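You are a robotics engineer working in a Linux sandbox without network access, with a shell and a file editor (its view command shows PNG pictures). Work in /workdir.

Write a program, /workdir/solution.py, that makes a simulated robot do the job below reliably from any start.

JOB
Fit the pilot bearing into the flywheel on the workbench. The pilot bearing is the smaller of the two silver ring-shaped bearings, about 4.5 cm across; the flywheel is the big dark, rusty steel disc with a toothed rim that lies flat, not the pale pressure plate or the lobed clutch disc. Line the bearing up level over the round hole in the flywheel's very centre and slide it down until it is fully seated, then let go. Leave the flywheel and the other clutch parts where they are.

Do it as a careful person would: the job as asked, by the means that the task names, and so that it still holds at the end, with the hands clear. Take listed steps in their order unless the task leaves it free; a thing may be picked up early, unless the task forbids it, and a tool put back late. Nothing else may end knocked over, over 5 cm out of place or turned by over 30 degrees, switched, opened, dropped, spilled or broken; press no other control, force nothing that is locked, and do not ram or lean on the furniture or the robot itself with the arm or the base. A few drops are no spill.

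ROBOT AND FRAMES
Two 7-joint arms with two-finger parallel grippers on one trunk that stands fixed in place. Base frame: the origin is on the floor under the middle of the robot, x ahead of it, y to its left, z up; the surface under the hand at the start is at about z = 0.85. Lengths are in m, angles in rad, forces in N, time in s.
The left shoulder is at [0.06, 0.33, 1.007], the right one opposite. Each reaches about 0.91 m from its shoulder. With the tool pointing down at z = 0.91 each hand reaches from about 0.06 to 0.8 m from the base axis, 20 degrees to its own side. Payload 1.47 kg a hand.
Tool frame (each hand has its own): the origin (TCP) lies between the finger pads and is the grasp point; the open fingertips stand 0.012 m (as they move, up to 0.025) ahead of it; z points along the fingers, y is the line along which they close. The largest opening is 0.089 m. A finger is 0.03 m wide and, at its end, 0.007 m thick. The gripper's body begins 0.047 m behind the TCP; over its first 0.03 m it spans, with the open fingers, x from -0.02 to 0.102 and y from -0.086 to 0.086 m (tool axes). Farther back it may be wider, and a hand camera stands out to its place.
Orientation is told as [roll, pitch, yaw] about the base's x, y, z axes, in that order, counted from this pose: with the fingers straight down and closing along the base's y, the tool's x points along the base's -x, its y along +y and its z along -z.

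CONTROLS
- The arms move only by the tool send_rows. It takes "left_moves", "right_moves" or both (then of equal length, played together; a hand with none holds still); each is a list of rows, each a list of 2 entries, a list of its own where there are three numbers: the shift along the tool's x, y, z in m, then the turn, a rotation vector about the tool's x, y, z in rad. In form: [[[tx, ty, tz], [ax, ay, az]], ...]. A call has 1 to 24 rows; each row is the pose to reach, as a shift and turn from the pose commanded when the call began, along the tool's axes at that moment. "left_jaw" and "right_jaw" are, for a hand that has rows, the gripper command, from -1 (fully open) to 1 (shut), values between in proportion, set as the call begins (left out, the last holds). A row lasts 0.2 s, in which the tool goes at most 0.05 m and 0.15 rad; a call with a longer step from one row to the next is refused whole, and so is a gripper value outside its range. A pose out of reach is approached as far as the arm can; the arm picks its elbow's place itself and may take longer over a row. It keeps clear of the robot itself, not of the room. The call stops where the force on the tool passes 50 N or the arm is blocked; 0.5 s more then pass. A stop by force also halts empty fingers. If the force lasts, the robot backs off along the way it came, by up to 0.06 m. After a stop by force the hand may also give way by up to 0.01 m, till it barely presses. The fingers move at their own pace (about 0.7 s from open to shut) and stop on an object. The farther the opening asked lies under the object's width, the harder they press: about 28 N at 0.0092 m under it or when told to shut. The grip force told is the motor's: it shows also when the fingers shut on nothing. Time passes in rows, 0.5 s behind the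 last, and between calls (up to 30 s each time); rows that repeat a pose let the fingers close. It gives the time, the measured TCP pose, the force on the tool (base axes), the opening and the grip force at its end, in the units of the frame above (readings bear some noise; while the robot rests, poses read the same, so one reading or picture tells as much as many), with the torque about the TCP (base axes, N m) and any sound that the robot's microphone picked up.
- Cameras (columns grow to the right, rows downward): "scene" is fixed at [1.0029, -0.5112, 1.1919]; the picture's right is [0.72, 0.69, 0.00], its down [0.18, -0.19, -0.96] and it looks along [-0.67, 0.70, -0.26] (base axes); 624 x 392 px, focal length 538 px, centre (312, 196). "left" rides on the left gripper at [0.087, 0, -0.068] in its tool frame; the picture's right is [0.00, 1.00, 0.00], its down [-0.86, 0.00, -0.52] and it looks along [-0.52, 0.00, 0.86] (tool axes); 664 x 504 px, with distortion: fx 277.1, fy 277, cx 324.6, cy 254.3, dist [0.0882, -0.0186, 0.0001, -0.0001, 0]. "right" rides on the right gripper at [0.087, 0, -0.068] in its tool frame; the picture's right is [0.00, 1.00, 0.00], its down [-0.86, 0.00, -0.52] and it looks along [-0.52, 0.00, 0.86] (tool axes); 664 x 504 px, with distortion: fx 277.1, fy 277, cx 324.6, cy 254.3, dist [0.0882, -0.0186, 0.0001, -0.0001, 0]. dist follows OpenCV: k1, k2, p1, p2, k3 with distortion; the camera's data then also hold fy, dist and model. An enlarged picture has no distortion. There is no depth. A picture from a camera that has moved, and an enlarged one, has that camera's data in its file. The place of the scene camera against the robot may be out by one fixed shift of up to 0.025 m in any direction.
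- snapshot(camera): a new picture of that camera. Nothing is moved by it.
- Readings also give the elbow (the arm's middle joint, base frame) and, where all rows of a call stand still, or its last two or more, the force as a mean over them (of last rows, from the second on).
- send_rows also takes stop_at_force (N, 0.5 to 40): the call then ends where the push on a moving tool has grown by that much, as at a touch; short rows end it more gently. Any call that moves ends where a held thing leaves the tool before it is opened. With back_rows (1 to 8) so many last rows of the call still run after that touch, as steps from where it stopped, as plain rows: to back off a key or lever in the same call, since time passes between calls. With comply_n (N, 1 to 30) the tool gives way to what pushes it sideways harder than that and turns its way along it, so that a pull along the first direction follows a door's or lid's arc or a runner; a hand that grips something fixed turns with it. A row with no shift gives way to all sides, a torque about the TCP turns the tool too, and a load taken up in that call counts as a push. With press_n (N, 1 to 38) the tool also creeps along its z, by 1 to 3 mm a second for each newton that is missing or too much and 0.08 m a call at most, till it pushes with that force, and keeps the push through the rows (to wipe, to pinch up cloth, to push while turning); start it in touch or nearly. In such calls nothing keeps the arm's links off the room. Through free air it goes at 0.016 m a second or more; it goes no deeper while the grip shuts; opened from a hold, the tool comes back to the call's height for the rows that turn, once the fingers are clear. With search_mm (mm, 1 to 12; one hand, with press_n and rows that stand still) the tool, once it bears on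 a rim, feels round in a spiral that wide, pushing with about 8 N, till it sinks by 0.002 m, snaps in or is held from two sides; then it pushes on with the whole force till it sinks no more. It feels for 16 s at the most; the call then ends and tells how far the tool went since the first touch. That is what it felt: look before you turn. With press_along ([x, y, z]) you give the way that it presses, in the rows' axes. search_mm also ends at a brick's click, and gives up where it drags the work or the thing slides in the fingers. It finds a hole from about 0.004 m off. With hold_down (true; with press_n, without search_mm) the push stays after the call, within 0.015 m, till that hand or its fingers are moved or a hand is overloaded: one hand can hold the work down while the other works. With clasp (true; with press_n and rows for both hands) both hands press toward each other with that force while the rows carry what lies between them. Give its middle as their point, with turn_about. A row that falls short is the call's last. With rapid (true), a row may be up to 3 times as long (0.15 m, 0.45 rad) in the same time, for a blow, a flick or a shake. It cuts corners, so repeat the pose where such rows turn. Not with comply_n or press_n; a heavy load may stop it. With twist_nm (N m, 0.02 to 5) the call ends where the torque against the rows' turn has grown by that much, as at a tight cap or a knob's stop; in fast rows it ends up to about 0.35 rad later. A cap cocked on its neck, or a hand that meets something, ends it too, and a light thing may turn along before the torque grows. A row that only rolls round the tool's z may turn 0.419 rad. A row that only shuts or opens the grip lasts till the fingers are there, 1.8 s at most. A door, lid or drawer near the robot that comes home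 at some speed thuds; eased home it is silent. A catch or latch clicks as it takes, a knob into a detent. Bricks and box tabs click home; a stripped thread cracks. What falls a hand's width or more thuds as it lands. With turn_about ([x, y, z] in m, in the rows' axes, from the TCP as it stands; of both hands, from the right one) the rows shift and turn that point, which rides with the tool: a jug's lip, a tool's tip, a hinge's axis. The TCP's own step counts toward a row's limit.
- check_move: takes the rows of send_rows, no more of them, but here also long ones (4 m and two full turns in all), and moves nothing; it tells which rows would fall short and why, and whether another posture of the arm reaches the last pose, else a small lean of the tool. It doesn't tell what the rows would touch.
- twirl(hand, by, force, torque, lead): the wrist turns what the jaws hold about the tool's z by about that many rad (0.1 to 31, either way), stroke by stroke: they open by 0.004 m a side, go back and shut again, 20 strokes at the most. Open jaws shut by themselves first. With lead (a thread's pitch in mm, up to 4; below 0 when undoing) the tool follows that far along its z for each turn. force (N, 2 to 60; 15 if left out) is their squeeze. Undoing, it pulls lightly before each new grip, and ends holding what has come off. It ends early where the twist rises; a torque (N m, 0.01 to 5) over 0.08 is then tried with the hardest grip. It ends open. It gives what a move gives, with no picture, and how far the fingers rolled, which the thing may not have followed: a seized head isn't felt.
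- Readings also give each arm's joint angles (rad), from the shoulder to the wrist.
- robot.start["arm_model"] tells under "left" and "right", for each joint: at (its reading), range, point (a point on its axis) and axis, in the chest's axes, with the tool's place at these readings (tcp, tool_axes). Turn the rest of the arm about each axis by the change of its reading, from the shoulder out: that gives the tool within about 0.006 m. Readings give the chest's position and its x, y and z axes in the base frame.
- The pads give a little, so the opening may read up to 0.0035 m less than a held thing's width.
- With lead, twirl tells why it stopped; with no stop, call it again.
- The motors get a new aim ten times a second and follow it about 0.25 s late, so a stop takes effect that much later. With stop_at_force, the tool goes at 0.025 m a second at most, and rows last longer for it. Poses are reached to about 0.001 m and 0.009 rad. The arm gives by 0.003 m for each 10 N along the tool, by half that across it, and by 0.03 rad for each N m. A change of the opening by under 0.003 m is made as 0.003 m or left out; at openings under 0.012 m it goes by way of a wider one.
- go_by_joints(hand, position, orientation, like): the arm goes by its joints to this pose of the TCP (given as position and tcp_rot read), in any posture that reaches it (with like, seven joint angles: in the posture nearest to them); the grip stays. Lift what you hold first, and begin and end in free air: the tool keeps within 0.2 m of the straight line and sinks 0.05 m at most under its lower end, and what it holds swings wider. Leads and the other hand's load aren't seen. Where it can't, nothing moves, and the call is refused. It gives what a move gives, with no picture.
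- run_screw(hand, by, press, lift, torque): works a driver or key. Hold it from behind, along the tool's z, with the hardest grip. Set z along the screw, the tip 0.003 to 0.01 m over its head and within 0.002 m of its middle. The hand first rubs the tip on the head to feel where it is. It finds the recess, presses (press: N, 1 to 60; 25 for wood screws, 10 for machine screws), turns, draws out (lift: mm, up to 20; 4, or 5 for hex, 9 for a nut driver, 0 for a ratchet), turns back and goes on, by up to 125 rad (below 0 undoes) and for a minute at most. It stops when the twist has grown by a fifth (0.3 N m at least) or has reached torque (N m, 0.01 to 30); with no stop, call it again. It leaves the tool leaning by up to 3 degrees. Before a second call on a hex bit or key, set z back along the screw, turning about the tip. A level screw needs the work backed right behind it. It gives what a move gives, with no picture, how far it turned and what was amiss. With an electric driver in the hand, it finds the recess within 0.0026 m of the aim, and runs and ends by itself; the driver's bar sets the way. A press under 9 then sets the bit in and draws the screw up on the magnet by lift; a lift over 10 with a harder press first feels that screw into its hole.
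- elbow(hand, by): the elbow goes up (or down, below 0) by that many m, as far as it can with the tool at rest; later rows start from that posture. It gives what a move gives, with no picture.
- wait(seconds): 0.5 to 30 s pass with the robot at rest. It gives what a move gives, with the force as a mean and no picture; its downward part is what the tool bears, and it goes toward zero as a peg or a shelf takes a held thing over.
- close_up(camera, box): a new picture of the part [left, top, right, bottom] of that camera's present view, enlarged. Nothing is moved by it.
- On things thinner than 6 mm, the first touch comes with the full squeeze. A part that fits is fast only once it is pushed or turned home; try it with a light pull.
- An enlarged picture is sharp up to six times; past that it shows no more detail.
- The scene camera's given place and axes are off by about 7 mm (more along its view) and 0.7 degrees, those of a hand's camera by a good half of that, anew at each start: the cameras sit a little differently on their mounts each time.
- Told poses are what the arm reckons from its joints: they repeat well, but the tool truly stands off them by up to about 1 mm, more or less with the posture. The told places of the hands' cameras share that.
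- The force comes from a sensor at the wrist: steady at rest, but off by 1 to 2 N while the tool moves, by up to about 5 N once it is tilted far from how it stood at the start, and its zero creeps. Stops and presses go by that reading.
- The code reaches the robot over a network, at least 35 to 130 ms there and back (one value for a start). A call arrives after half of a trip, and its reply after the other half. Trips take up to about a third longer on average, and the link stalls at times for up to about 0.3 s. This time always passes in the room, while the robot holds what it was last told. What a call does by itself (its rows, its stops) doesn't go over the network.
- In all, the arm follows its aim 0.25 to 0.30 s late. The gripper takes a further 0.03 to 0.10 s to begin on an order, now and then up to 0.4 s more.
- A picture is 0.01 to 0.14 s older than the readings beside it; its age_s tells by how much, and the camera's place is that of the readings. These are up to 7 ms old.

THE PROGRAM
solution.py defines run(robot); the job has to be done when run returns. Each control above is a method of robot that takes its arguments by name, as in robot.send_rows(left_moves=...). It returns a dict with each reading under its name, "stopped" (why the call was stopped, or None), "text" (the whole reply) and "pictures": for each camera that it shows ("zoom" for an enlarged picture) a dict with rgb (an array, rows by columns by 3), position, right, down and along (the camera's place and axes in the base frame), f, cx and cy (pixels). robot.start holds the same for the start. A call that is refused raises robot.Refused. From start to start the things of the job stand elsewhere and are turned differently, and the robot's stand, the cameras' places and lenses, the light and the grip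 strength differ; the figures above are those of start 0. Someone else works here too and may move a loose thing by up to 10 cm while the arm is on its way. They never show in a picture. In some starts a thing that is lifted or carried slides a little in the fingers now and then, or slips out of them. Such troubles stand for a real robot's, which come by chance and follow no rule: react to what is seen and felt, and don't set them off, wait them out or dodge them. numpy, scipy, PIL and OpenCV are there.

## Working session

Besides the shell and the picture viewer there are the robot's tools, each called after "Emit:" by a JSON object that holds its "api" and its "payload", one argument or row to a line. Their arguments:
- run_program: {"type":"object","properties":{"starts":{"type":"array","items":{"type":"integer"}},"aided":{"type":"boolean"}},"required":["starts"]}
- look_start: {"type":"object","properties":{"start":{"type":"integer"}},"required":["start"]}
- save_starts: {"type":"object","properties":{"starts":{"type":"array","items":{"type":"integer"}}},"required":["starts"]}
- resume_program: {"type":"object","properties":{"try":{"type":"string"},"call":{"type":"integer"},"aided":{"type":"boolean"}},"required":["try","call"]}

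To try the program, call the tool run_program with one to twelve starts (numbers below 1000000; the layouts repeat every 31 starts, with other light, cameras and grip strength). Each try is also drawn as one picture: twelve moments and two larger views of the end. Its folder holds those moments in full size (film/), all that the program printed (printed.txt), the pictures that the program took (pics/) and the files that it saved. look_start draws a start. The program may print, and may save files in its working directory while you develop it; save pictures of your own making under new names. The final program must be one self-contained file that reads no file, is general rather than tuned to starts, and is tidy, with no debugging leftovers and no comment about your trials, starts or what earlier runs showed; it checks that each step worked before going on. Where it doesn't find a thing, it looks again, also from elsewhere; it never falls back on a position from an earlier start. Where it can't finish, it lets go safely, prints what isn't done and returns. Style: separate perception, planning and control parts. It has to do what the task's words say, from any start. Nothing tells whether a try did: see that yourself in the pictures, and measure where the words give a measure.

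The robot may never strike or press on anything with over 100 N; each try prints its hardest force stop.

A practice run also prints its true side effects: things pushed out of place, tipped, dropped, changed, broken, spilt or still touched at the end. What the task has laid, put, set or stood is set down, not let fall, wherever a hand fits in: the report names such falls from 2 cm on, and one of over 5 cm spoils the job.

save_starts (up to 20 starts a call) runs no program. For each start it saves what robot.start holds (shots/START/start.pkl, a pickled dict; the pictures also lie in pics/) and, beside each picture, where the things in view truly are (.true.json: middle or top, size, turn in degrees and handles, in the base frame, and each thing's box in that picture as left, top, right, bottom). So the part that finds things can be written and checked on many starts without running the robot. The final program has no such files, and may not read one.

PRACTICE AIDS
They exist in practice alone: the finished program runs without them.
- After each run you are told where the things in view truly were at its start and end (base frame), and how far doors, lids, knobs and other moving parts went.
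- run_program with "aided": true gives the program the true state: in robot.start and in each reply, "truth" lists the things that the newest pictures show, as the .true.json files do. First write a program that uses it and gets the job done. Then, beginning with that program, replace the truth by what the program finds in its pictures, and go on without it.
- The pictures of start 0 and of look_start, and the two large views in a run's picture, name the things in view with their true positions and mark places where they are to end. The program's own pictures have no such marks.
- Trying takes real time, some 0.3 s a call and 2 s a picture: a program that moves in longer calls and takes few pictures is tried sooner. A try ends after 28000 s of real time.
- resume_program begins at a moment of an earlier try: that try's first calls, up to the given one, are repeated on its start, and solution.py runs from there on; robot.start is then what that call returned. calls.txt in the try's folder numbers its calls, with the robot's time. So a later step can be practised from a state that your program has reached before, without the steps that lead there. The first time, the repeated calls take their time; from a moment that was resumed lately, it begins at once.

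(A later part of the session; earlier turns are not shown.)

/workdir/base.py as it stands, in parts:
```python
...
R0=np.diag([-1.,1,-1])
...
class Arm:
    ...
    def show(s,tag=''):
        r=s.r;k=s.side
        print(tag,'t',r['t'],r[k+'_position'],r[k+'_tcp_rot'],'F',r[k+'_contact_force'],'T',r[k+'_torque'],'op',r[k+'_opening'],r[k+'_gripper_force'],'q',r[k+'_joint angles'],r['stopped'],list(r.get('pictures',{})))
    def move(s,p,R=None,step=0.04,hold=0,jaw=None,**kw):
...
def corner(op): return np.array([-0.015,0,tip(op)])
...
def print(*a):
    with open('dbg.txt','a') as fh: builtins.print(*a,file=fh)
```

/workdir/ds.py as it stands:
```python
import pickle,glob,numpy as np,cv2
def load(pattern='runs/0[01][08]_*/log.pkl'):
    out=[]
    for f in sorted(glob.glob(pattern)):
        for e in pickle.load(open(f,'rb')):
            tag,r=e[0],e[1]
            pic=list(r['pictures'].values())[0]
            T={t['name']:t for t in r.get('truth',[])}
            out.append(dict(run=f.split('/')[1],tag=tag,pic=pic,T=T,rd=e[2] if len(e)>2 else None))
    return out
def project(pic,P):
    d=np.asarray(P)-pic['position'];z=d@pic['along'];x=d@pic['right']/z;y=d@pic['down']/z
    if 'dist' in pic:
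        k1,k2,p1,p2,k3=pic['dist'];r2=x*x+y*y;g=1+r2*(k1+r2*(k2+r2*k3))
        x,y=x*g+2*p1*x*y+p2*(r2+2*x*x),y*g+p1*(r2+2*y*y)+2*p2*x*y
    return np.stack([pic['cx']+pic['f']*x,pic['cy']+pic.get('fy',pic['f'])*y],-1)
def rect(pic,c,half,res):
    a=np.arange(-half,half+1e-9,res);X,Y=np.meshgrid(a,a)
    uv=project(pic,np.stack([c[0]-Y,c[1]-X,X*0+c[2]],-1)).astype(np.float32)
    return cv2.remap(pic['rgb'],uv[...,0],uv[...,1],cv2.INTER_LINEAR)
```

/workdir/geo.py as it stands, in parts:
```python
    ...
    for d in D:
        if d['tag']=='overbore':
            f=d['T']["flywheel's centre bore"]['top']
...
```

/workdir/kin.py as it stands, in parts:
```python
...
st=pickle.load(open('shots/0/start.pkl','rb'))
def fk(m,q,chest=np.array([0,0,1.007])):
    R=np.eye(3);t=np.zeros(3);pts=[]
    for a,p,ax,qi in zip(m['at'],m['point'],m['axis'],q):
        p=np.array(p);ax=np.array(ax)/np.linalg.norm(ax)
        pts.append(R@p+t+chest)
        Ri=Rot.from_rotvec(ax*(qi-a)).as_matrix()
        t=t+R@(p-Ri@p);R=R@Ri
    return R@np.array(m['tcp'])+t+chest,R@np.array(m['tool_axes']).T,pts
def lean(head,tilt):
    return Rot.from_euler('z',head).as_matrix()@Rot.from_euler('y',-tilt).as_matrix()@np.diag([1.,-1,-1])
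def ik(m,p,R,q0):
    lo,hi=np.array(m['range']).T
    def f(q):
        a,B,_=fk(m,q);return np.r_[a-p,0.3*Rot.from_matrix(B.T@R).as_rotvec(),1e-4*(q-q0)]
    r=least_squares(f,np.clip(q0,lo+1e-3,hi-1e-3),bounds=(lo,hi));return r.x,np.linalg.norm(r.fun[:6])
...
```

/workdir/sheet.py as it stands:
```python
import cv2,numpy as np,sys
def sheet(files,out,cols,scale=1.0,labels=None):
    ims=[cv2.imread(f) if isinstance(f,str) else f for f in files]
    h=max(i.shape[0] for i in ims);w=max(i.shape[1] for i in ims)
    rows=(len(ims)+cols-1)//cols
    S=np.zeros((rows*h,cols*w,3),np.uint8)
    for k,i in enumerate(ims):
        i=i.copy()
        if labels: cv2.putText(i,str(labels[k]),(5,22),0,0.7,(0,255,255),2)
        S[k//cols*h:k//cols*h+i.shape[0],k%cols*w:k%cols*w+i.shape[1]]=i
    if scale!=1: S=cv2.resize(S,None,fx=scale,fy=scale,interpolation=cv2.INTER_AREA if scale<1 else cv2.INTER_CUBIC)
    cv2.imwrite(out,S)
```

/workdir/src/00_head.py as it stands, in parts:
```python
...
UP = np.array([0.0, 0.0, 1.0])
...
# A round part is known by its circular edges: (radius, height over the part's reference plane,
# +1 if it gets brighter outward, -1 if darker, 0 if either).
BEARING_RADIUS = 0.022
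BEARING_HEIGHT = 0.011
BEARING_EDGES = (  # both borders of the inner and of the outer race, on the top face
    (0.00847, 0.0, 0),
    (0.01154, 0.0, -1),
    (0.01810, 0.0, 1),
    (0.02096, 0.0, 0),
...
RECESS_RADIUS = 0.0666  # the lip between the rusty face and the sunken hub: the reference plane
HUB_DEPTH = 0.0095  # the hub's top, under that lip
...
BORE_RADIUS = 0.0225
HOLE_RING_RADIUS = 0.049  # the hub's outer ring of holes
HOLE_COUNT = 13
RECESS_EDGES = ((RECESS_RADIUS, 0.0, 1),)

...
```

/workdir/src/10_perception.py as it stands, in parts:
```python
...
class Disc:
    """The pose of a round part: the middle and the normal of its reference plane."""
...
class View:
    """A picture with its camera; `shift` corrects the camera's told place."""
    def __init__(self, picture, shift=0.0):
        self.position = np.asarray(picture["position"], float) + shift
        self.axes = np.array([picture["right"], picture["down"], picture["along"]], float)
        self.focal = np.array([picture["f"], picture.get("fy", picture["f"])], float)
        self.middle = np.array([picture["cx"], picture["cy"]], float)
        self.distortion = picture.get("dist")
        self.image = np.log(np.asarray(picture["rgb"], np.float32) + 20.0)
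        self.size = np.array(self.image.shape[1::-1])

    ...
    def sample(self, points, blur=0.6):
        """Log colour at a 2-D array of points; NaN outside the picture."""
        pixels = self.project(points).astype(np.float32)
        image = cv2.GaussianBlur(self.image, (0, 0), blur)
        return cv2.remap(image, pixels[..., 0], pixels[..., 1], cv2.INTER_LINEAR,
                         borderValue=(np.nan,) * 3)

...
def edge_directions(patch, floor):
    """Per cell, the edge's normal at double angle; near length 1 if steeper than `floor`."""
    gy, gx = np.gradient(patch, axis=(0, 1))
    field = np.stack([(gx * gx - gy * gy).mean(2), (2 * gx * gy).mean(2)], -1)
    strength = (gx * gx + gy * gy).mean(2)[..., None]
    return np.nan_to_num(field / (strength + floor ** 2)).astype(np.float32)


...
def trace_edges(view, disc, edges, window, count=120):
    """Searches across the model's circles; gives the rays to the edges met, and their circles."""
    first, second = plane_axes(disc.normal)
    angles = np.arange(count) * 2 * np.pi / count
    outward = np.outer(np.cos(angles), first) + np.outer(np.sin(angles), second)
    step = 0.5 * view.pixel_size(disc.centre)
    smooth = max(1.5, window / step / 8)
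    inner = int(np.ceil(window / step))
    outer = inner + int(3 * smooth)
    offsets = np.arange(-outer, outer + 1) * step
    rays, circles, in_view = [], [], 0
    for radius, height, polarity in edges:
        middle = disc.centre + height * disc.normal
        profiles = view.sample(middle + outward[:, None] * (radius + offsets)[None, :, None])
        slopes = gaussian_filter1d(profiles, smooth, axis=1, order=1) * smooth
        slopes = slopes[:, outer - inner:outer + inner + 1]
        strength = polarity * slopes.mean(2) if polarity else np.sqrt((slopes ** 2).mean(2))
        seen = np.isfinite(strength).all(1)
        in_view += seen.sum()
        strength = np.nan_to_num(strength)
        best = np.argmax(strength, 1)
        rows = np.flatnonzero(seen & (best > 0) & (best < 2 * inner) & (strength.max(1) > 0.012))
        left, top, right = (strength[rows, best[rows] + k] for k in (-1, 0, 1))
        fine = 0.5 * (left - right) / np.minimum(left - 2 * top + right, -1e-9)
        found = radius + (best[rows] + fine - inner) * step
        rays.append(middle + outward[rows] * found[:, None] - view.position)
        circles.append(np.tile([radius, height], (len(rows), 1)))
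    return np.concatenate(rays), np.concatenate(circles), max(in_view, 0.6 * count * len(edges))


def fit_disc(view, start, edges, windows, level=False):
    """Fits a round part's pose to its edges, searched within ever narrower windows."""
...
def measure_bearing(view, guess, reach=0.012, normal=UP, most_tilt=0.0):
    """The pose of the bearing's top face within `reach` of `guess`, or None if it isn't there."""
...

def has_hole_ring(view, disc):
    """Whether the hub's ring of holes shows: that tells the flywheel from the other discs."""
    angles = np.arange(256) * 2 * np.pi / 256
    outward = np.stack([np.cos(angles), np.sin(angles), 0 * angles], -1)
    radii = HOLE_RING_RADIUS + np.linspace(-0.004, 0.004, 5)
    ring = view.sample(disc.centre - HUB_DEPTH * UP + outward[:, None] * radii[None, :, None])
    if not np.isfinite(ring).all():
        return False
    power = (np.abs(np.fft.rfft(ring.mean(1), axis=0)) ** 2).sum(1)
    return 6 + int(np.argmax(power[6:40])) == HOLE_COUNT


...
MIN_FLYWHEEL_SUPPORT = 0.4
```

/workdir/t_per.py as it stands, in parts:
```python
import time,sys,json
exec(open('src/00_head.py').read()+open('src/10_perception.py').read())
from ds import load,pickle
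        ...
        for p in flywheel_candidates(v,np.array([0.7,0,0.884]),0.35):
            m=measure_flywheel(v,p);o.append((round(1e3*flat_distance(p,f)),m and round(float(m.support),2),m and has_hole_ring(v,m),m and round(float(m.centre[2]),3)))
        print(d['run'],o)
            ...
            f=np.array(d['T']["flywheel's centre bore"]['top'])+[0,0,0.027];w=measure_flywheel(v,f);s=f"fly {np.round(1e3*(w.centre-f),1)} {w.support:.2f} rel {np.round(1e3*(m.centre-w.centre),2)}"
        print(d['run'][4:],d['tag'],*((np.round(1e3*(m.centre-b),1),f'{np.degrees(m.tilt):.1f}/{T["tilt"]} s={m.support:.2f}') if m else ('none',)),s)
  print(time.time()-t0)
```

View /workdir/v/a.png

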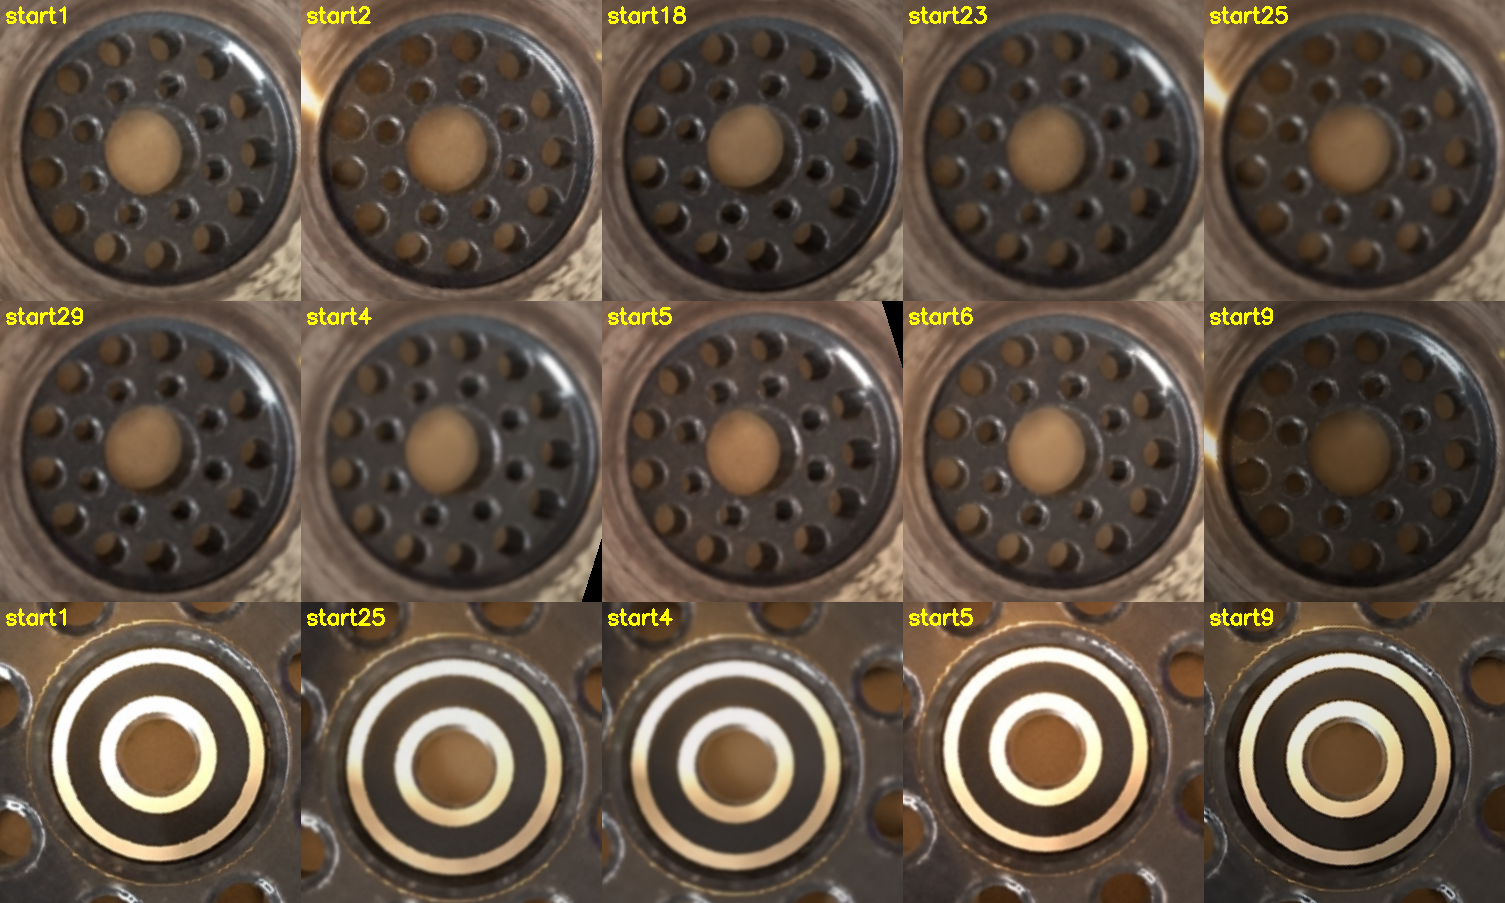

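```bash
cd /workdir && python3 - <<'E'
import re
s=open('src/10_perception.py').read()
s=s.replace('self.image = np.log(np.asarray(picture["rgb"], np.float32) + 20.0)','self.image = np.asarray(picture["rgb"], np.float32) + 20.0')
s=s.replace('"""Log colour at a 2-D array of points; NaN outside the picture."""','"""The colour at a 2-D array of points; NaN outside the picture."""')
s=s.replace('gy, gx = np.gradient(patch, axis=(0, 1))','gy, gx = np.gradient(np.log(patch), axis=(0, 1))')
s=s.replace('''        slopes = gaussian_filter1d(profiles, smooth, axis=1, order=1) * smooth
''','''        profiles /= profiles.mean((1, 2), keepdims=True)
        slopes = gaussian_filter1d(profiles, smooth, axis=1, order=1) * smooth
''')
s=s[:s.index('def has_hole_ring')]+'''def hole_ring_share(view, disc):
    """How much of the pattern round the hub repeats as often as the flywheel's holes do."""
    angles = np.arange(256) * 2 * np.pi / 256
    outward = np.stack([np.cos(angles), np.sin(angles), 0 * angles], -1)
    radii = HOLE_RING_RADIUS + np.linspace(-0.003, 0.003, 5)
    ring = view.sample(disc.centre - HUB_DEPTH * UP + outward[:, None] * radii[None, :, None])
    power = (np.abs(np.fft.rfft(np.log(ring).mean(1), axis=0)) ** 2).sum(1)
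    holes = sum(power[k * HOLE_COUNT - 1:k * HOLE_COUNT + 2].sum() for k in (1, 2))
    return float(np.nan_to_num(holes / power[6:3 * HOLE_COUNT - 1].sum()))


def measure_flywheel(view, guess):
    """The middle of the recess lip, which lies on the bore's axis, or None if it isn't there."""
    windows = (0.008, 0.004, 0.002, 0.001, 0.0006)
    fits = [fit_disc(view, Disc(view.position + scale * (guess - view.position), UP),
                     RECESS_EDGES, windows[first:], level=True)
            for scale, first in ((1.0, 0), (1.0, 2), (0.92, 1), (1.08, 1))]
    best = max(fits, key=lambda disc: disc.support)
    return best if best.support > MIN_FLYWHEEL_SUPPORT else None
'''
open('src/10_perception.py','w').write(s)
t=open('t_per.py').read().replace('m and has_hole_ring(v,m)','m and round(hole_ring_share(v,m),2)')
open('t_per.py','w').write(t)
E
sed -i 's/^HOLE_RING_RADIUS = 0.049/HOLE_RING_RADIUS = 0.050/' src/00_head.py
python3 t_per.py fb 2>&1 | grep -v -E " (grip|lift|back) "; ls runs/010_start23; cat runs/010_start23/calls.txt | head -30
```

```text
008_start1 [(4, 1.0, 0.91, 0.889), (197, 0.15, 0.06, 0.852), (226, None, None, None), (240, 0.17, 0.39, 0.892)]
008_start2 [(4, 0.97, 0.86, 0.888), (199, 0.16, 0.28, 0.881), (214, 0.16, 0.11, 0.884), (319, None, None, None)]
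010_start18 [(2, 1.0, 0.94, 0.894), (194, None, None, None), (60, 0.15, 0.22, 0.908), (251, 0.31, 0.19, 0.869)]
010_start23 [(1, 1.0, 0.87, 0.885), (208, 0.16, 0.1, 0.902), (323, None, None, None), (225, None, None, None)]
010_start25 [(4, 0.89, 0.83, 0.89), (192, 0.17, 0.21, 0.892), (252, 0.28, 0.43, 0.911), (240, 0.16, 0.25, 0.878)]
010_start29 [(1, 0.98, 0.92, 0.88), (194, 0.23, 0.13, 0.917), (202, 0.21, 0.09, 0.896), (291, None, None, None)]
010_start4 [(8, 0.99, 0.95, 0.882), (244, None, None, None), (196, None, None, None), (262, 0.2, 0.27, 0.876)]
010_start5 [(5, 0.99, 0.93, 0.881), (207, 0.14, 0.24, 0.86), (215, 0.18, 0.11, 0.892), (331, None, None, None)]
010_start6 [(7, 1.0, 0.9, 0.883), (203, 0.17, 0.19, 0.878), (325, None, None, None), (174, 0.19, 0.17, 0.866)]
010_start9 [(1, 0.94, 0.87, 0.888), (274, None, None, None), (188, 0.17, 0.28, 0.906), (232, 0.31, 0.09, 0.901)]
start1 pre [1.3 0.4 2.6] 0.4/0 s=0.68 
start1 pre [1.5 0.5 2.8] 0.4/0 s=0.79 
start1 hover [ 2.1 -0.6  1.8] 0.3/0 s=0.68 fly [ 2.4 -0.1  3.4] 0.59 rel [-0.34  0.48  2.82]
start1 down [ 1.6 -0.5  2.3] 0.4/0 s=0.69 fly [2.4 0.  3.7] 0.54 rel [0.21 0.51 1.17]
start1 search [1.9 0.4 2.6] 1.0/1 s=0.71 fly [2.7 0.4 5. ] 0.47 rel [-0.78  0.   -4.91]
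start1 after [ 1.6 -0.4  2.3] 0.9/0 s=0.96 fly [ 2.2 -0.4  2.9] 0.92 rel [-5.900e-01 -1.000e-02 -1.605e+01]
start2 pre [ 3.  -1.5  2.9] 0.1/0 s=0.94 
start2 hover [ 2.5 -3.6  2.8] 0.2/0 s=0.90 fly [ 3.  -2.9  3.7] 0.47 rel [-0.5   0.3   3.62]
start2 down [ 2.7 -3.2  2.6] 0.2/0 s=0.90 fly [ 3.3 -3.6  4.7] 0.32 rel [-0.61  1.46 -4.64]
start2 after [ 2.6 -2.8  2.4] 0.8/0 s=0.97 fly [ 2.4 -2.8  3. ] 0.91 rel [  0.19  -0.06 -16.06]
start18 pre [2.8 1.6 9.7] 0.1/0 s=0.90 
start18 hover [1.8 2.  9.3] 0.3/0 s=0.89 fly [ 1.9  1.3 11.1] 0.31 rel [-0.06  1.79  2.69]
start18 down [2.5 2.9 9.4] 0.5/0 s=0.90 fly [ 1.6  1.9 11.7] 0.41 rel [ 0.89  0.93 -4.8 ]
start18 after [1.1 1.9 8.8] 0.6/0 s=0.97 fly [1.3 2.  9.2] 0.92 rel [ -0.23  -0.16 -15.95]
start23 pre [ 0.2  0.5 -0.7] 0.4/0 s=0.85 
start25 pre [-9.6 -0.1 30.5] 60.5/0 s=0.21 
start25 pre [-1.1 -3.7  3.5] 0.7/0 s=0.95 
start25 hover [ 0.2 -2.9  3.4] 3.1/4 s=0.83 fly [ 0.5 -1.1  1.4] 0.29 rel [-1.33 -1.77  3.58]
start25 down [ 0.3 -3.   3.2] 3.0/4 s=0.83 fly [ 0.3 -2.1  3.4] 0.29 rel [-1.01 -0.82  1.32]
start25 search [ 0.4 -3.6  3.4] 6.3/7 s=0.81 fly [-0.1 -1.7  2.9] 0.29 rel [ 0.56 -1.89 -4.03]
start25 after [ 0.6 -2.8  4.3] 3.0/0 s=0.70 fly [-0.  -3.3  4.2] 0.88 rel [ -0.35   0.56 -15.4 ]
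start29 pre [ 2.2 -4.1 -5. ] 0.5/0 s=0.88 
start4 pre [-3.9 -1.5 -0.8] 0.5/0 s=0.90 
start4 hover [-3.4 -2.5 -1.2] 3.1/3 s=0.77 fly [-2.8 -3.3  1.5] 0.31 rel [ 0.38  0.77 -1.16]
start4 down [-2.8 -2.4 -1.1] 3.3/3 s=0.75 fly [-3.1 -3.   1.1] 0.35 rel [ 0.33  0.58 -6.64]
start4 after [-3.3 -2.4 -0.7] 4.0/0 s=0.56 fly [-4.1 -2.8 -1. ] 0.91 rel [ -0.18   0.36 -15.15]
start5 pre [-1.6 -1.2 -4.2] 0.1/0 s=0.81 
start5 hover [-1.9  0.3 -5.7] 2.2/2 s=0.74 fly [-1.2  0.2 -2.2] 0.53 rel [-0.69 -0.9   0.01]
start5 down [-1.4  0.4 -4.9] 2.1/2 s=0.73 fly [-1.4  0.4 -2.1] 0.56 rel [-0.04 -1.05 -0.34]
start5 search [-1.8 -0.1 -5.6] 0.5/1 s=0.68 fly [-0.7  0.3 -2.1] 0.57 rel [-1.09 -0.45 -5.02]
start5 after [-1.7  0.7 -4.8] 1.8/0 s=0.86 fly [-1.3  0.5 -4.5] 0.90 rel [ -0.41   0.15 -15.81]
start6 pre [-3.3  5.1 -2.5] 0.3/0 s=0.96 
start6 hover [-2.9  4.8 -3.4] 0.2/0 s=0.91 fly [-2.6  5.1 -0.3] 0.38 rel [-0.22  0.68  0.47]
start6 down [-2.7  5.  -2.8] 0.3/0 s=0.89 fly [-2.9  4.  -1.3] 0.33 rel [0.24 2.02 1.  ]
start6 search [-2.9  5.2 -3. ] 0.5/1 s=0.88 fly [-3.3  4.1 -1.7] 0.36 rel [ 0.36  2.09 -3.81]
start6 after [-2.5  5.8 -3. ] 0.5/0 s=0.97 fly [-3.2  5.7 -2.5] 0.93 rel [ -0.33   0.11 -15.96]
start9 pre [-1.2 -2.5  2.2] 0.3/0 s=0.80 
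start9 hover [-2.3 -1.5  1.2] 1.2/1 s=0.72 fly [-1.4 -1.1  2.8] 0.54 rel [ 0.05 -1.37  2.93]
start9 down [-2.2 -1.6  1.4] 1.2/1 s=0.68 fly [-1.4 -1.   3. ] 0.56 rel [ 0.12 -1.55  0.89]
start9 search [-2.8 -2.   1.8] 13.9/14 s=0.89 fly [-2.1 -1.1  4.5] 0.61 rel [-1.75 -0.91 -5.21]
start9 after [-1.9 -1.3  2.1] 0.3/0 s=0.98 fly [-2.1 -1.3  2.8] 0.91 rel [  0.22  -0.06 -16.12]
0.5931916236877441
calls.txt
dbg.txt
film
film.png
log.pkl
pics
printed.txt
solution.py
1 2.9 s send_rows
2 3.9 s send_rows
3 7.7 s go_by_joints
4 8.9 s send_rows
5 9.0 s snapshot
6 10.8 s send_rows
7 10.9 s close_up
8 12.3 s send_rows
9 14.3 s send_rows
10 14.4 s snapshot
11 15.6 s send_rows
12 15.7 s close_up
13 18.4 s send_rows
14 19.5 s send_rows
15 21.3 s send_rows
16 21.4 s close_up
17 23.0 s send_rows
18 23.0 s close_up
19 25.9 s send_rows
20 25.9 s close_up
21 26.0 s snapshot
```

```bash
cd /workdir && python3 - <<'E'
from kin import *
np.set_printoptions(precision=3,suppress=True,linewidth=160)
m=st['arm_model']['left'];print(m['range'])
p,R,pts=fk(m,[0,0,0,0,0,0,0]);print(p,R,np.array(pts),sep='\n')
for lean_ in (15,22,27,32,37):
    o=[]
    for h in (-1.1,-0.8,-0.45,0,0.4):
        lo,hi=0.3,1.0
        for _ in range(11):
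            d=(lo+hi)/2
            q,e=ik(m,np.array([0.06+d*np.cos(h),0.33+d*np.sin(h),0.88]),lean(h,np.radians(lean_)),np.array([0.5,-0.05,0,2.0,0,0.7,0]))
            if e<2e-4: lo=d
            else: hi=d
        o.append(round(lo,3))
    print(lean_,o)
import json
for t in json.load(open('shots/0/pics/000_scene.true.json'))['things']: print({k:v for k,v in t.items() if k!='box'})
E
```

```text
[[-3.05433, 3.05433], [-2.02458, 2.05949], [-3.05433, 3.05433], [-0.05236, 3.15905], [-3.05433, 3.05433], [-1.65806, 3.10669], [-3.05433, 3.05433]]
[-0.041  0.33   1.889]
[[-1. -0. -0.]
 [ 0. -1.  0.]
 [-0.  0.  1.]]
[[ 0.06   0.33   1.007]
 [ 0.06   0.33   1.007]
 [ 0.06   0.33   1.3  ]
 [ 0.113  0.33   1.3  ]
 [ 0.035  0.33   1.643]
 [ 0.035  0.33   1.643]
 [-0.041  0.33   1.739]]
15 [0.78, 0.78, 0.78, 0.78, 0.78]
22 [0.808, 0.808, 0.808, 0.808, 0.808]
27 [0.826, 0.826, 0.826, 0.826, 0.826]
32 [0.843, 0.843, 0.843, 0.843, 0.843]
37 [0.857, 0.857, 0.857, 0.857, 0.857]
{'name': 'pilot bearing', 'centre': [0.521, -0.124, 0.855], 'size': [0.044, 0.044, 0.011], 'yaw': -13.0, 'tilt': 0, 'foot_top_z': [0.85, 0.861]}
{'name': "flywheel's centre bore", 'top': [0.741, 0.054, 0.857], 'size': [0.045, 0.045], 'yaw': -90.0}
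{'name': 'cover bolt', 'centre': [0.62, 0.086, 0.884], 'size': [0.016, 0.016, 0.026], 'yaw': -90.0, 'tilt': 0, 'foot_top_z': [0.871, 0.897]}
{'name': 'small washer', 'centre': [0.624, 0.21, 0.853], 'size': [0.014, 0.014, 0.001], 'yaw': -90.0, 'tilt': 0, 'foot_top_z': [0.853, 0.854]}
{'name': 'plastic tag', 'centre': [0.63, 0.015, 0.851], 'size': [0.077, 0.039, 0.001], 'yaw': -90.0, 'tilt': 0, 'foot_top_z': [0.85, 0.851]}
{'name': 'black card end', 'centre': [0.665, 0.218, 0.853], 'moves': 'turns', 'axis': [0.0, -1.0, 0.0], 'pivot': [0.697, 0.216, 0.853], 'now': 0.0, 'shut_open': [0.0, 150.0]}
{'name': 'plastic tag', 'centre': [0.631, -0.219, 0.851], 'size': [0.068, 0.021, 0.001], 'yaw': -90.0, 'tilt': 0, 'foot_top_z': [0.85, 0.851]}
{'name': 'cover bolt', 'centre': [0.653, -0.034, 0.884], 'size': [0.016, 0.016, 0.026], 'yaw': -90.0, 'tilt': 0, 'foot_top_z': [0.871, 0.897]}
{'name': 'cover bolt', 'centre': [0.709, 0.175, 0.884], 'size': [0.016, 0.016, 0.026], 'yaw': -90.0, 'tilt': 0, 'foot_top_z': [0.871, 0.897]}
{'name': 'purple battery pack release button', 'centre': [0.723, 0.266, 0.895], 'moves': 'slides', 'axis': [0.0, -0.01, -1.0], 'now': -0.0, 'shut_open': [0.0, 0.003]}
```

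```bash
cd /workdir && cat > t3.py <<'E'
exec(open('src/00_head.py').read()+open('src/10_perception.py').read().replace('profiles /= profiles.mean((1, 2), keepdims=True)','profiles=np.log(profiles)'))
from ds import load,pickle
from sheet import sheet
MIN_BEARING_SUPPORT=0;MIN_FLYWHEEL_SUPPORT=0
D=load();ims=[];lab=[]
for d in D:
    if d['tag'] in('hover','backz') and d['run'][4:] in('start4','start25','start2','start18'):
        v=View(d['pic']);f=np.array(d['T']["flywheel's centre bore"]['top'])+[0,0,0.027];m=measure_flywheel(v,f)
        a=np.linspace(0,2*np.pi,1400);r=np.arange(0.060,0.072,0.0001)
        P=m.centre+r[:,None,None]*np.stack([np.cos(a),np.sin(a),0*a],-1)[None]
        im=np.nan_to_num(v.sample(P)-20).clip(0,255);im=(255*(im/255)**0.7).astype(np.uint8)[...,::-1].copy()
        im[66,::10]=(0,255,0)
        ims.append(im);lab.append(d['run'][4:]+d['tag']+f' {m.support:.2f}')
sheet(ims,'v/a.png',1,1,lab)
E
python3 t3.py
```

```text
(no output)
```

View /workdir/v/a.png

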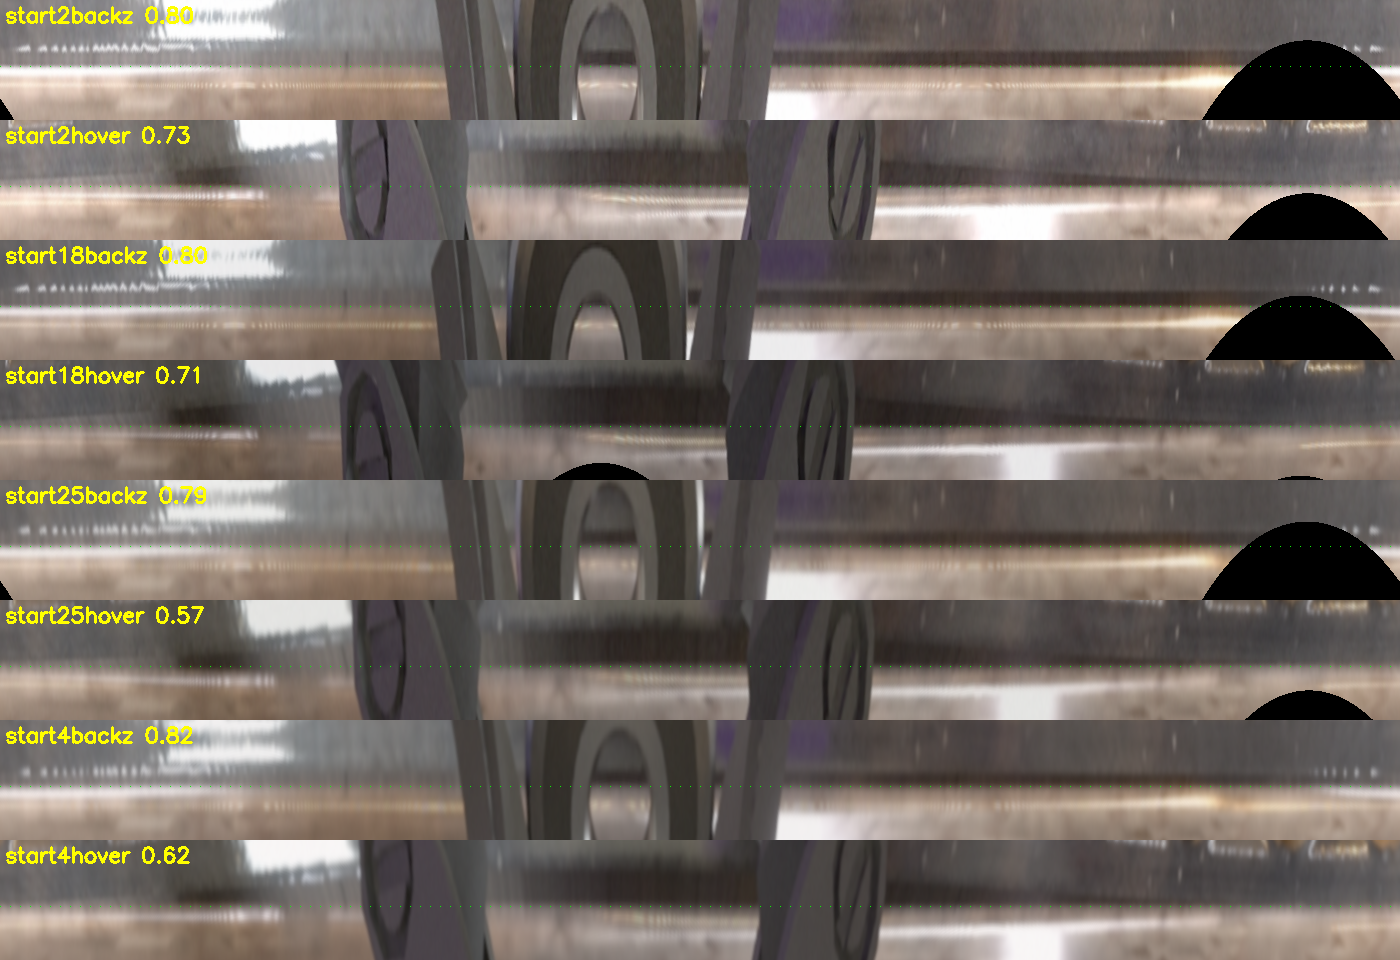

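```bash
cd /workdir && python3 - <<'E'
s=open('src/10_perception.py').read()
s=s.replace("for radius, height, polarity in edges:","for radius, height, change in edges:")
s=s.replace("strength = polarity * slopes.mean(2) if polarity else np.sqrt((slopes ** 2).mean(2))","strength = slopes @ change if change else np.sqrt((slopes ** 2).mean(2))")
open('src/10_perception.py','w').write(s)
s=open('src/00_head.py').read()
s=s.replace("""# +1 if it gets brighter outward, -1 if darker, 0 if either).
""","""# how red, green and blue change outward across it).
ANY_CHANGE, BRIGHTER, DARKER, RUSTIER = None, (1 / 3,) * 3, (-1 / 3,) * 3, (1.5, 0.0, -1.3)
""")
s=s.replace("0.0, 0),","0.0, ANY_CHANGE),").replace("0.0, -1),","0.0, DARKER),").replace("(0.01810, 0.0, 1)","(0.01810, 0.0, BRIGHTER)").replace("(RECESS_RADIUS, 0.0, 1)","(RECESS_RADIUS, 0.0, RUSTIER)")
open('src/00_head.py','w').write(s)
E
cat > t4.py <<'E'
import sys
from ds import load,pickle
D=load()
for name,w,lg in [('log',(1/3,)*3,1),('rb.7',(1.5,0,-1.05),0),('rb.87',(1.5,0,-1.3),0),('rb1',(1.5,0,-1.5),0),('logrb1',(1.5,0,-1.5),1),('logrb.8',(1.5,0,-1.2),1)]:
    src=open('src/00_head.py').read()+open('src/10_perception.py').read()
    if lg: src=src.replace('profiles /= profiles.mean((1, 2), keepdims=True)','profiles=np.log(profiles)')
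    exec(src)
    RECESS_EDGES=((RECESS_RADIUS,0,w),);MIN_FLYWHEEL_SUPPORT=0
    R={}
    for d in D:
        if d['tag'] in('overbore','hover','backz','down','survey'):
            v=View(d['pic']);f=np.array(d['T']["flywheel's centre bore"]['top'])+[0,0,0.027];m=measure_flywheel(v,f)
            R.setdefault(d['run'],{})[d['tag']]=(m.centre,m.support)
    print(name)
    for a,b in(('backz','overbore'),('hover','backz'),('down','hover'),('survey','overbore')):
        dd=np.array([1e3*(r[a][0]-r[b][0]) for r in R.values() if a in r and b in r]);s=[r[a][1] for r in R.values() if a in r]
        print('  ',a,b,np.round(dd.mean(0),2),np.round(dd.std(0),2),'sup',round(min(s),2),round(np.mean(s),2))
E
python3 t4.py
```

```text
log
   backz overbore [-0.03 -0.05 -0.1 ] [0.17 0.29 0.22] sup 0.79 0.81
   hover backz [0.22 0.13 0.  ] [0.22 0.34 0.49] sup 0.48 0.61
   down hover [-0.11  0.16  0.06] [0.1  0.11 0.15] sup 0.46 0.6
   survey overbore [ 0.32 -0.06  0.2 ] [0.98 0.66 0.92] sup 0.91 0.98
rb.7
   backz overbore [-0.04 -0.06 -0.08] [0.17 0.29 0.22] sup 0.76 0.79
   hover backz [ 0.17  0.1  -0.04] [0.26 0.32 0.38] sup 0.47 0.56
   down hover [-0.18  0.11  0.22] [0.24 0.12 0.51] sup 0.5 0.57
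   survey overbore [-0.02 -0.08  0.56] [0.96 0.65 0.94] sup 0.94 0.99
rb.87
   backz overbore [-0.03 -0.06 -0.07] [0.16 0.29 0.22] sup 0.61 0.72
   hover backz [ 0.01 -0.03 -0.17] [0.26 0.33 0.42] sup 0.52 0.6
   down hover [-0.09  0.16  0.03] [0.12 0.1  0.13] sup 0.48 0.59
   survey overbore [ 0.03 -0.06  0.42] [0.97 0.65 0.96] sup 0.94 0.98
rb1
   backz overbore [-0.01 -0.3  -3.54] [0.25 0.35 7.87] sup 0.34 0.47
   hover backz [0.3  0.19 5.99] [ 0.62  0.69 10.84] sup 0.3 0.5
   down hover [-0.05  0.24  0.18] [0.3  0.2  0.51] sup 0.32 0.49
   survey overbore [ 0.13 -0.42  1.49] [0.9  0.8  7.23] sup 0.87 0.95
logrb1
   backz overbore [ 0.63 -0.46 -0.66] [0.79 0.38 1.34] sup 0.33 0.39
   hover backz [-0.16  0.24  3.96] [0.4  0.79 6.32] sup 0.28 0.4
   down hover [-0.18  0.16  1.06] [0.21 1.1  3.01] sup 0.28 0.43
   survey overbore [ 1.89 -0.45 -2.49] [1.15 0.96 7.09] sup 0.69 0.75
logrb.8
   backz overbore [-0.01 -0.03 -0.16] [0.17 0.29 0.22] sup 0.62 0.68
   hover backz [-0.12 -0.14  0.03] [0.28 0.34 0.39] sup 0.55 0.61
   down hover [-0.1   0.15  0.04] [0.12 0.1  0.15] sup 0.52 0.59
   survey overbore [ 1.01  0.03 -1.29] [1.04 0.7  0.97] sup 0.88 0.94
```

```bash
cd /workdir && sed -i "s/^for name,w,lg in .*/for name,w,lg in [('pc.6',(1.5,0,-0.9),2),('pc.75',(1.5,0,-1.12),2),('pc.85',(1.5,0,-1.28),2),('log.6',(1.5,0,-0.9),1),('log.7',(1.5,0,-1.05),1)]:/; s/^    if lg: src/    if lg==2: src=src.replace('profiles.mean((1, 2), keepdims','profiles.mean(1, keepdims')\n    if lg==1: src/" t4.py && python3 t4.py
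cat > t5.py <<'E'
exec(open('src/00_head.py').read()+open('src/10_perception.py').read())
from ds import load
MIN_BEARING_SUPPORT=0
D=load()
for a,b in zip(D,D[1:]):
    if a['tag']=='above' and b['tag']=='pre' and 'pilot bearing' in a['T'] and 'pilot bearing' in b['T'] and a['T']['pilot bearing']['centre']==b['T']['pilot bearing']['centre']:
        g=np.array(a['T']['pilot bearing']['centre'])+[0,0,0.0055]
        m,n=(measure_bearing(View(d['pic']),g) for d in(a,b))
        print(a['run'],np.round(1e3*(m.centre-n.centre),2),round(m.support,2),round(np.degrees(m.tilt),1),np.round(a['pic']['position'][2]-g[2],3),np.round(b['pic']['position'][2]-g[2],3))
E
python3 t5.py
```

```text
pc.6
   backz overbore [-0.05 -0.06 -0.08] [0.17 0.29 0.22] sup 0.75 0.78
   hover backz [0.18 0.11 0.2 ] [0.29 0.39 0.33] sup 0.44 0.55
   down hover [-0.13  0.15 -0.22] [0.29 0.22 0.44] sup 0.52 0.57
   survey overbore [-0.02 -0.06  0.52] [0.96 0.65 0.94] sup 0.92 0.98
pc.75
   backz overbore [-0.07 -0.07 -0.  ] [0.17 0.3  0.24] sup 0.58 0.66
   hover backz [ 0.07  0.02 -0.25] [0.23 0.33 0.5 ] sup 0.47 0.58
   down hover [-0.09  0.18  0.05] [0.14 0.1  0.15] sup 0.49 0.58
   survey overbore [0.12 0.03 0.14] [1.04 0.65 0.87] sup 0.9 0.95
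pc.85
   backz overbore [ 0.34 -0.15 -0.28] [0.32 0.32 0.41] sup 0.3 0.38
   hover backz [0.21 0.36 2.75] [0.58 0.46 8.24] sup 0.32 0.43
   down hover [ 0.14  0.02 -1.05] [0.76 0.69 4.61] sup 0.18 0.4
   survey overbore [ 0.24 -0.07  0.8 ] [0.91 0.82 7.36] sup 0.78 0.87
log.6
   backz overbore [-0.03 -0.05 -0.12] [0.17 0.29 0.22] sup 0.79 0.8
   hover backz [-0.04 -0.04 -0.13] [0.27 0.34 0.45] sup 0.52 0.65
   down hover [-0.08  0.18  0.07] [0.16 0.12 0.2 ] sup 0.54 0.64
   survey overbore [ 0.6  -0.03 -0.47] [1.01 0.68 0.94] sup 0.94 0.98
log.7
   backz overbore [-0.03 -0.04 -0.13] [0.17 0.3  0.21] sup 0.75 0.78
   hover backz [-0.06 -0.06 -0.11] [0.27 0.34 0.43] sup 0.53 0.63
   down hover [-0.1   0.16  0.06] [0.12 0.1  0.14] sup 0.55 0.64
   survey overbore [ 0.73 -0.01 -0.75] [1.02 0.69 0.95] sup 0.92 0.97
008_start1 [ 0.44 -0.27  0.19] 0.82 0.7 0.199 0.127
008_start2 [0.2  0.24 0.61] 0.85 1.2 0.198 0.126
010_start18 [ 0.22 -0.49  0.57] 0.71 1.4 0.2 0.127
010_start23 [ 1.24 -0.73  3.19] 0.6 3.5 0.197 0.127
010_start25 [ 1.48 -0.66  3.04] 0.56 3.9 0.199 0.127
010_start29 [ 0.03 -0.21  1.12] 0.65 1.2 0.2 0.127
010_start4 [ 0.72 -0.5   2.18] 0.56 2.0 0.199 0.127
010_start5 [0.36 1.04 0.59] 0.56 2.9 0.2 0.127
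010_start6 [0.88 0.41 1.01] 0.7 1.5 0.198 0.128
010_start9 [0.17 0.47 0.29] 0.63 1.6 0.2 0.127
```

```bash
cd /workdir && python3 - <<'E'
import pickle,json,numpy as np
for s in range(31):
    st=pickle.load(open(f'shots/{s}/start.pkl','rb'))
    T={}
    for c in('scene','left','right'):
        for t in json.load(open(f'shots/{s}/pics/000_{c}.true.json'))['things']: T[t['name']]=t
    print(s,np.round(st['left_position'],2).tolist(),np.round(st['right_position'],2).tolist(),np.round(st['left_tcp_rot'],1).tolist(),round(st['left_joint angles'][2],1),round(st['right_joint angles'][2],1),T['pilot bearing']['centre'][:2],T["flywheel's centre bore"]['top'][:2])
names={}
from ds import load
for d in load('runs/010_start18/log.pkl'):
    names.update(d['T'])
for n,t in names.items():
    if 'foot_top_z' in t and t['foot_top_z'][1]>0.862: print(n,t['centre'][:2],t['size'][:2],t['foot_top_z'])
E
```

```text
0 [0.36, 0.15, 1.12] [0.35, -0.18, 1.15] [0.0, 0.0, 0.0] -0.4 -0.4 [0.521, -0.124] [0.741, 0.054]
1 [0.34, 0.19, 1.13] [0.38, -0.11, 1.15] [-0.0, -0.0, 0.0] -0.4 -0.3 [0.535, 0.075] [0.741, -0.046]
2 [0.27, 0.67, 1.08] [0.38, -0.09, 1.08] [0.0, 0.0, 0.0] 0.6 -0.1 [0.512, 0.286] [0.691, 0.054]
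3 [0.37, 0.14, 1.13] [0.36, -0.16, 1.09] [0.0, 0.0, 0.0] -0.4 -0.4 [0.453, -0.013] [0.741, 0.054]
4 [0.41, 0.22, 1.1] [0.42, -0.2, 1.08] [0.0, -0.0, 0.0] -0.8 -0.8 [0.548, 0.003] [0.791, 0.054]
5 [0.36, 0.16, 1.13] [0.37, -0.13, 1.1] [0.0, 0.0, 0.0] -0.3 -0.3 [0.426, 0.003] [0.791, -0.046]
6 [0.34, 0.31, 1.12] [0.39, -0.03, 1.09] [0.0, 0.0, 0.0] -0.5 0.1 [0.388, 0.258] [0.741, 0.054]
7 [0.36, 0.15, 1.16] [0.37, -0.13, 1.08] [0.0, -0.0, 0.0] -0.4 -0.3 [0.491, 0.098] [0.741, 0.004]
8 [0.42, 0.19, 1.08] [0.35, -0.17, 1.1] [0.0, 0.0, 0.0] -0.8 -0.4 [0.453, -0.03] [0.741, 0.004]
9 [0.36, 0.15, 1.11] [0.35, -0.17, 1.11] [0.0, 0.0, -0.0] -0.5 -0.4 [0.399, -0.021] [0.691, -0.046]
10 [0.4, 0.24, 1.08] [0.37, -0.12, 1.11] [0.0, -0.0, 0.0] -0.8 -0.3 [0.443, 0.066] [0.691, 0.004]
11 [0.36, 0.15, 1.12] [0.38, -0.11, 1.13] [0.0, 0.0, 0.0] -0.4 -0.3 [0.428, 0.077] [0.791, -0.046]
12 [0.34, 0.2, 1.13] [0.38, -0.09, 1.09] [-0.0, 0.0, 0.0] -0.4 -0.1 [0.38, 0.143] [0.691, 0.004]
13 [0.36, 0.16, 1.1] [0.36, -0.16, 1.14] [0.0, 0.0, 0.0] -0.4 -0.5 [0.377, -0.084] [0.741, 0.004]
14 [0.34, 0.19, 1.16] [0.39, -0.05, 1.1] [0.0, 0.0, 0.0] -0.4 0.1 [0.41, 0.186] [0.741, 0.054]
15 [0.3, 0.25, 1.17] [0.38, -0.09, 1.07] [0.0, 0.0, 0.0] -0.4 -0.2 [0.492, 0.247] [0.741, 0.004]
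16 [0.34, 0.19, 1.15] [0.37, -0.13, 1.08] [-0.0, 0.0, 0.0] -0.5 -0.3 [0.358, 0.053] [0.741, -0.046]
17 [0.35, 0.17, 1.12] [0.36, -0.15, 1.1] [0.0, -0.0, 0.0] -0.5 -0.4 [0.522, 0.153] [0.741, -0.046]
18 [0.38, 0.08, 1.11] [0.38, -0.26, 1.09] [0.0, 0.0, 0.0] 0.0 -0.7 [0.389, -0.218] [0.741, 0.004]
19 [0.41, 0.21, 1.09] [0.38, -0.11, 1.13] [0.0, 0.0, 0.0] -0.7 -0.2 [0.403, 0.023] [0.741, 0.054]
20 [0.36, 0.15, 1.09] [0.37, -0.13, 1.15] [0.0, 0.0, -0.0] -0.5 -0.3 [0.383, 0.09] [0.691, -0.046]
21 [0.37, 0.12, 1.09] [0.36, -0.16, 1.11] [0.0, 0.0, -0.0] -0.2 -0.3 [0.389, -0.058] [0.741, 0.004]
22 [0.41, 0.22, 1.08] [0.38, -0.08, 1.1] [0.0, -0.0, 0.0] -0.8 -0.1 [0.405, 0.071] [0.741, 0.054]
23 [0.37, 0.11, 1.09] [0.34, -0.19, 1.16] [0.0, 0.0, 0.0] -0.1 -0.4 [0.56, -0.11] [0.741, 0.054]
24 [0.37, 0.14, 1.09] [0.37, -0.12, 1.17] [0.0, -0.0, -0.0] -0.2 -0.3 [0.459, 0.033] [0.741, 0.004]
25 [0.4, 0.23, 1.11] [0.37, -0.13, 1.13] [0.0, -0.0, 0.0] -0.8 -0.3 [0.311, 0.084] [0.691, 0.054]
26 [0.37, 0.12, 1.17] [0.42, -0.19, 1.08] [0.0, 0.0, 0.0] -0.2 -0.8 [0.33, 0.034] [0.741, -0.046]
27 [0.36, 0.15, 1.14] [0.34, -0.2, 1.11] [0.0, 0.0, 0.0] -0.4 -0.4 [0.365, -0.043] [0.741, 0.004]
28 [0.37, 0.13, 1.09] [0.37, -0.12, 1.12] [0.0, 0.0, 0.0] -0.4 -0.3 [0.34, -0.004] [0.741, 0.004]
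29 [0.37, 0.13, 1.07] [0.4, -0.23, 1.09] [0.0, 0.0, 0.0] -0.1 -0.8 [0.344, -0.088] [0.741, 0.004]
30 [0.35, 0.18, 1.12] [0.37, -0.14, 1.15] [0.0, 0.0, 0.0] -0.4 -0.3 [0.373, 0.147] [0.691, -0.046]
pilot bearing [0.741, 0.004] [0.044, 0.044] [0.858, 0.869]
cover bolt [0.862, -0.028] [0.016, 0.016] [0.871, 0.897]
flywheel [0.741, 0.004] [0.274, 0.274] [0.858, 0.893]
purple battery pack [0.769, 0.206] [0.078, 0.118] [0.853, 0.904]
pressure plate [0.736, -0.211] [0.264, 0.258] [0.855, 0.933]
battery terminal clamp [0.682, -0.408] [0.08, 0.026] [0.853, 0.866]
dusty battery pack [0.775, -0.377] [0.076, 0.138] [0.85, 0.919]
purple padded envelope [0.908, 0.076] [0.177, 0.102] [0.856, 1.075]
clutch disc [0.918, -0.112] [0.204, 0.208] [0.846, 1.057]
```

View /workdir/start0/pics/000_left.png

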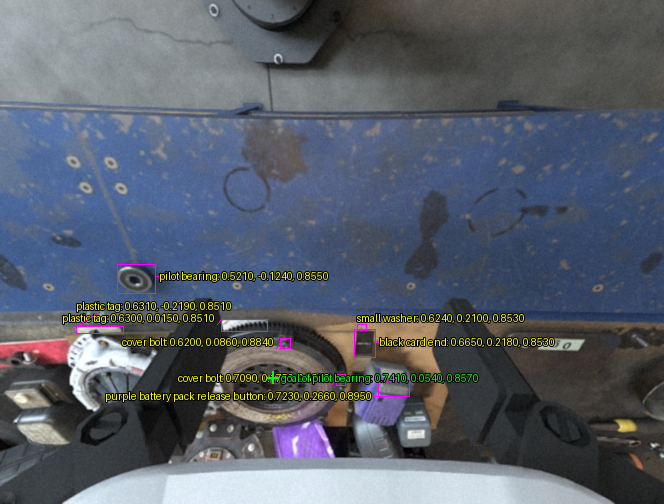

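```bash
cd /workdir && cat > ex6.py <<'E'
def run(robot):
    import builtins
    side='left';sg=1
    A=Arm(robot,side);O=Arm(robot,'right')
    O.move([0.30,-sg*0.50,1.17]);O.show('park')
    A.move(A.p*[1,1,0]+[0,0,1.16])
    Rs=lean(-sg*0.3,np.radians(30))
    A.r=robot.go_by_joints(hand=side,position=[0.55,sg*0.12,1.10],orientation=Rot.from_matrix(Rs@R0).as_euler('xyz').tolist(),like=[0.5,-0.05,0,2.0,0,0.7,0]);A.show('gbj')
    def chk(x,y,sw,T=22):
        h=np.arctan2(y-.33,x-.06)+sw;R=lean(h,np.radians(T));rows=[]
        for z in (0.96,0.854):
            p=np.array([x,y,z])-R@corner(0.044)
            rows.append([(A.R.T@(p-A.p)).tolist(),Rot.from_matrix(A.R.T@R).as_rotvec().tolist()])
        return robot.check_move(left_moves=rows)
    print(chk(0.5,0,0));print(chk(0.9,0,0));print(chk(0.2,0.3,0))
    for x,y in[(0.26,0.3),(0.3,0.3),(0.34,0.3),(0.26,0.2),(0.26,0.1),(0.26,0),(0.26,-0.1),(0.28,-0.2),(0.3,-0.3),(0.45,-0.32),(0.4,0.4),(0.5,0.42)]:
        print(x,y,[(sw,chk(x,y,sw)['text'][:60]) for sw in (0,0.6,-0.6)])
E
cat base.py ex6.py > solution.py
```

```text
(no output)
```

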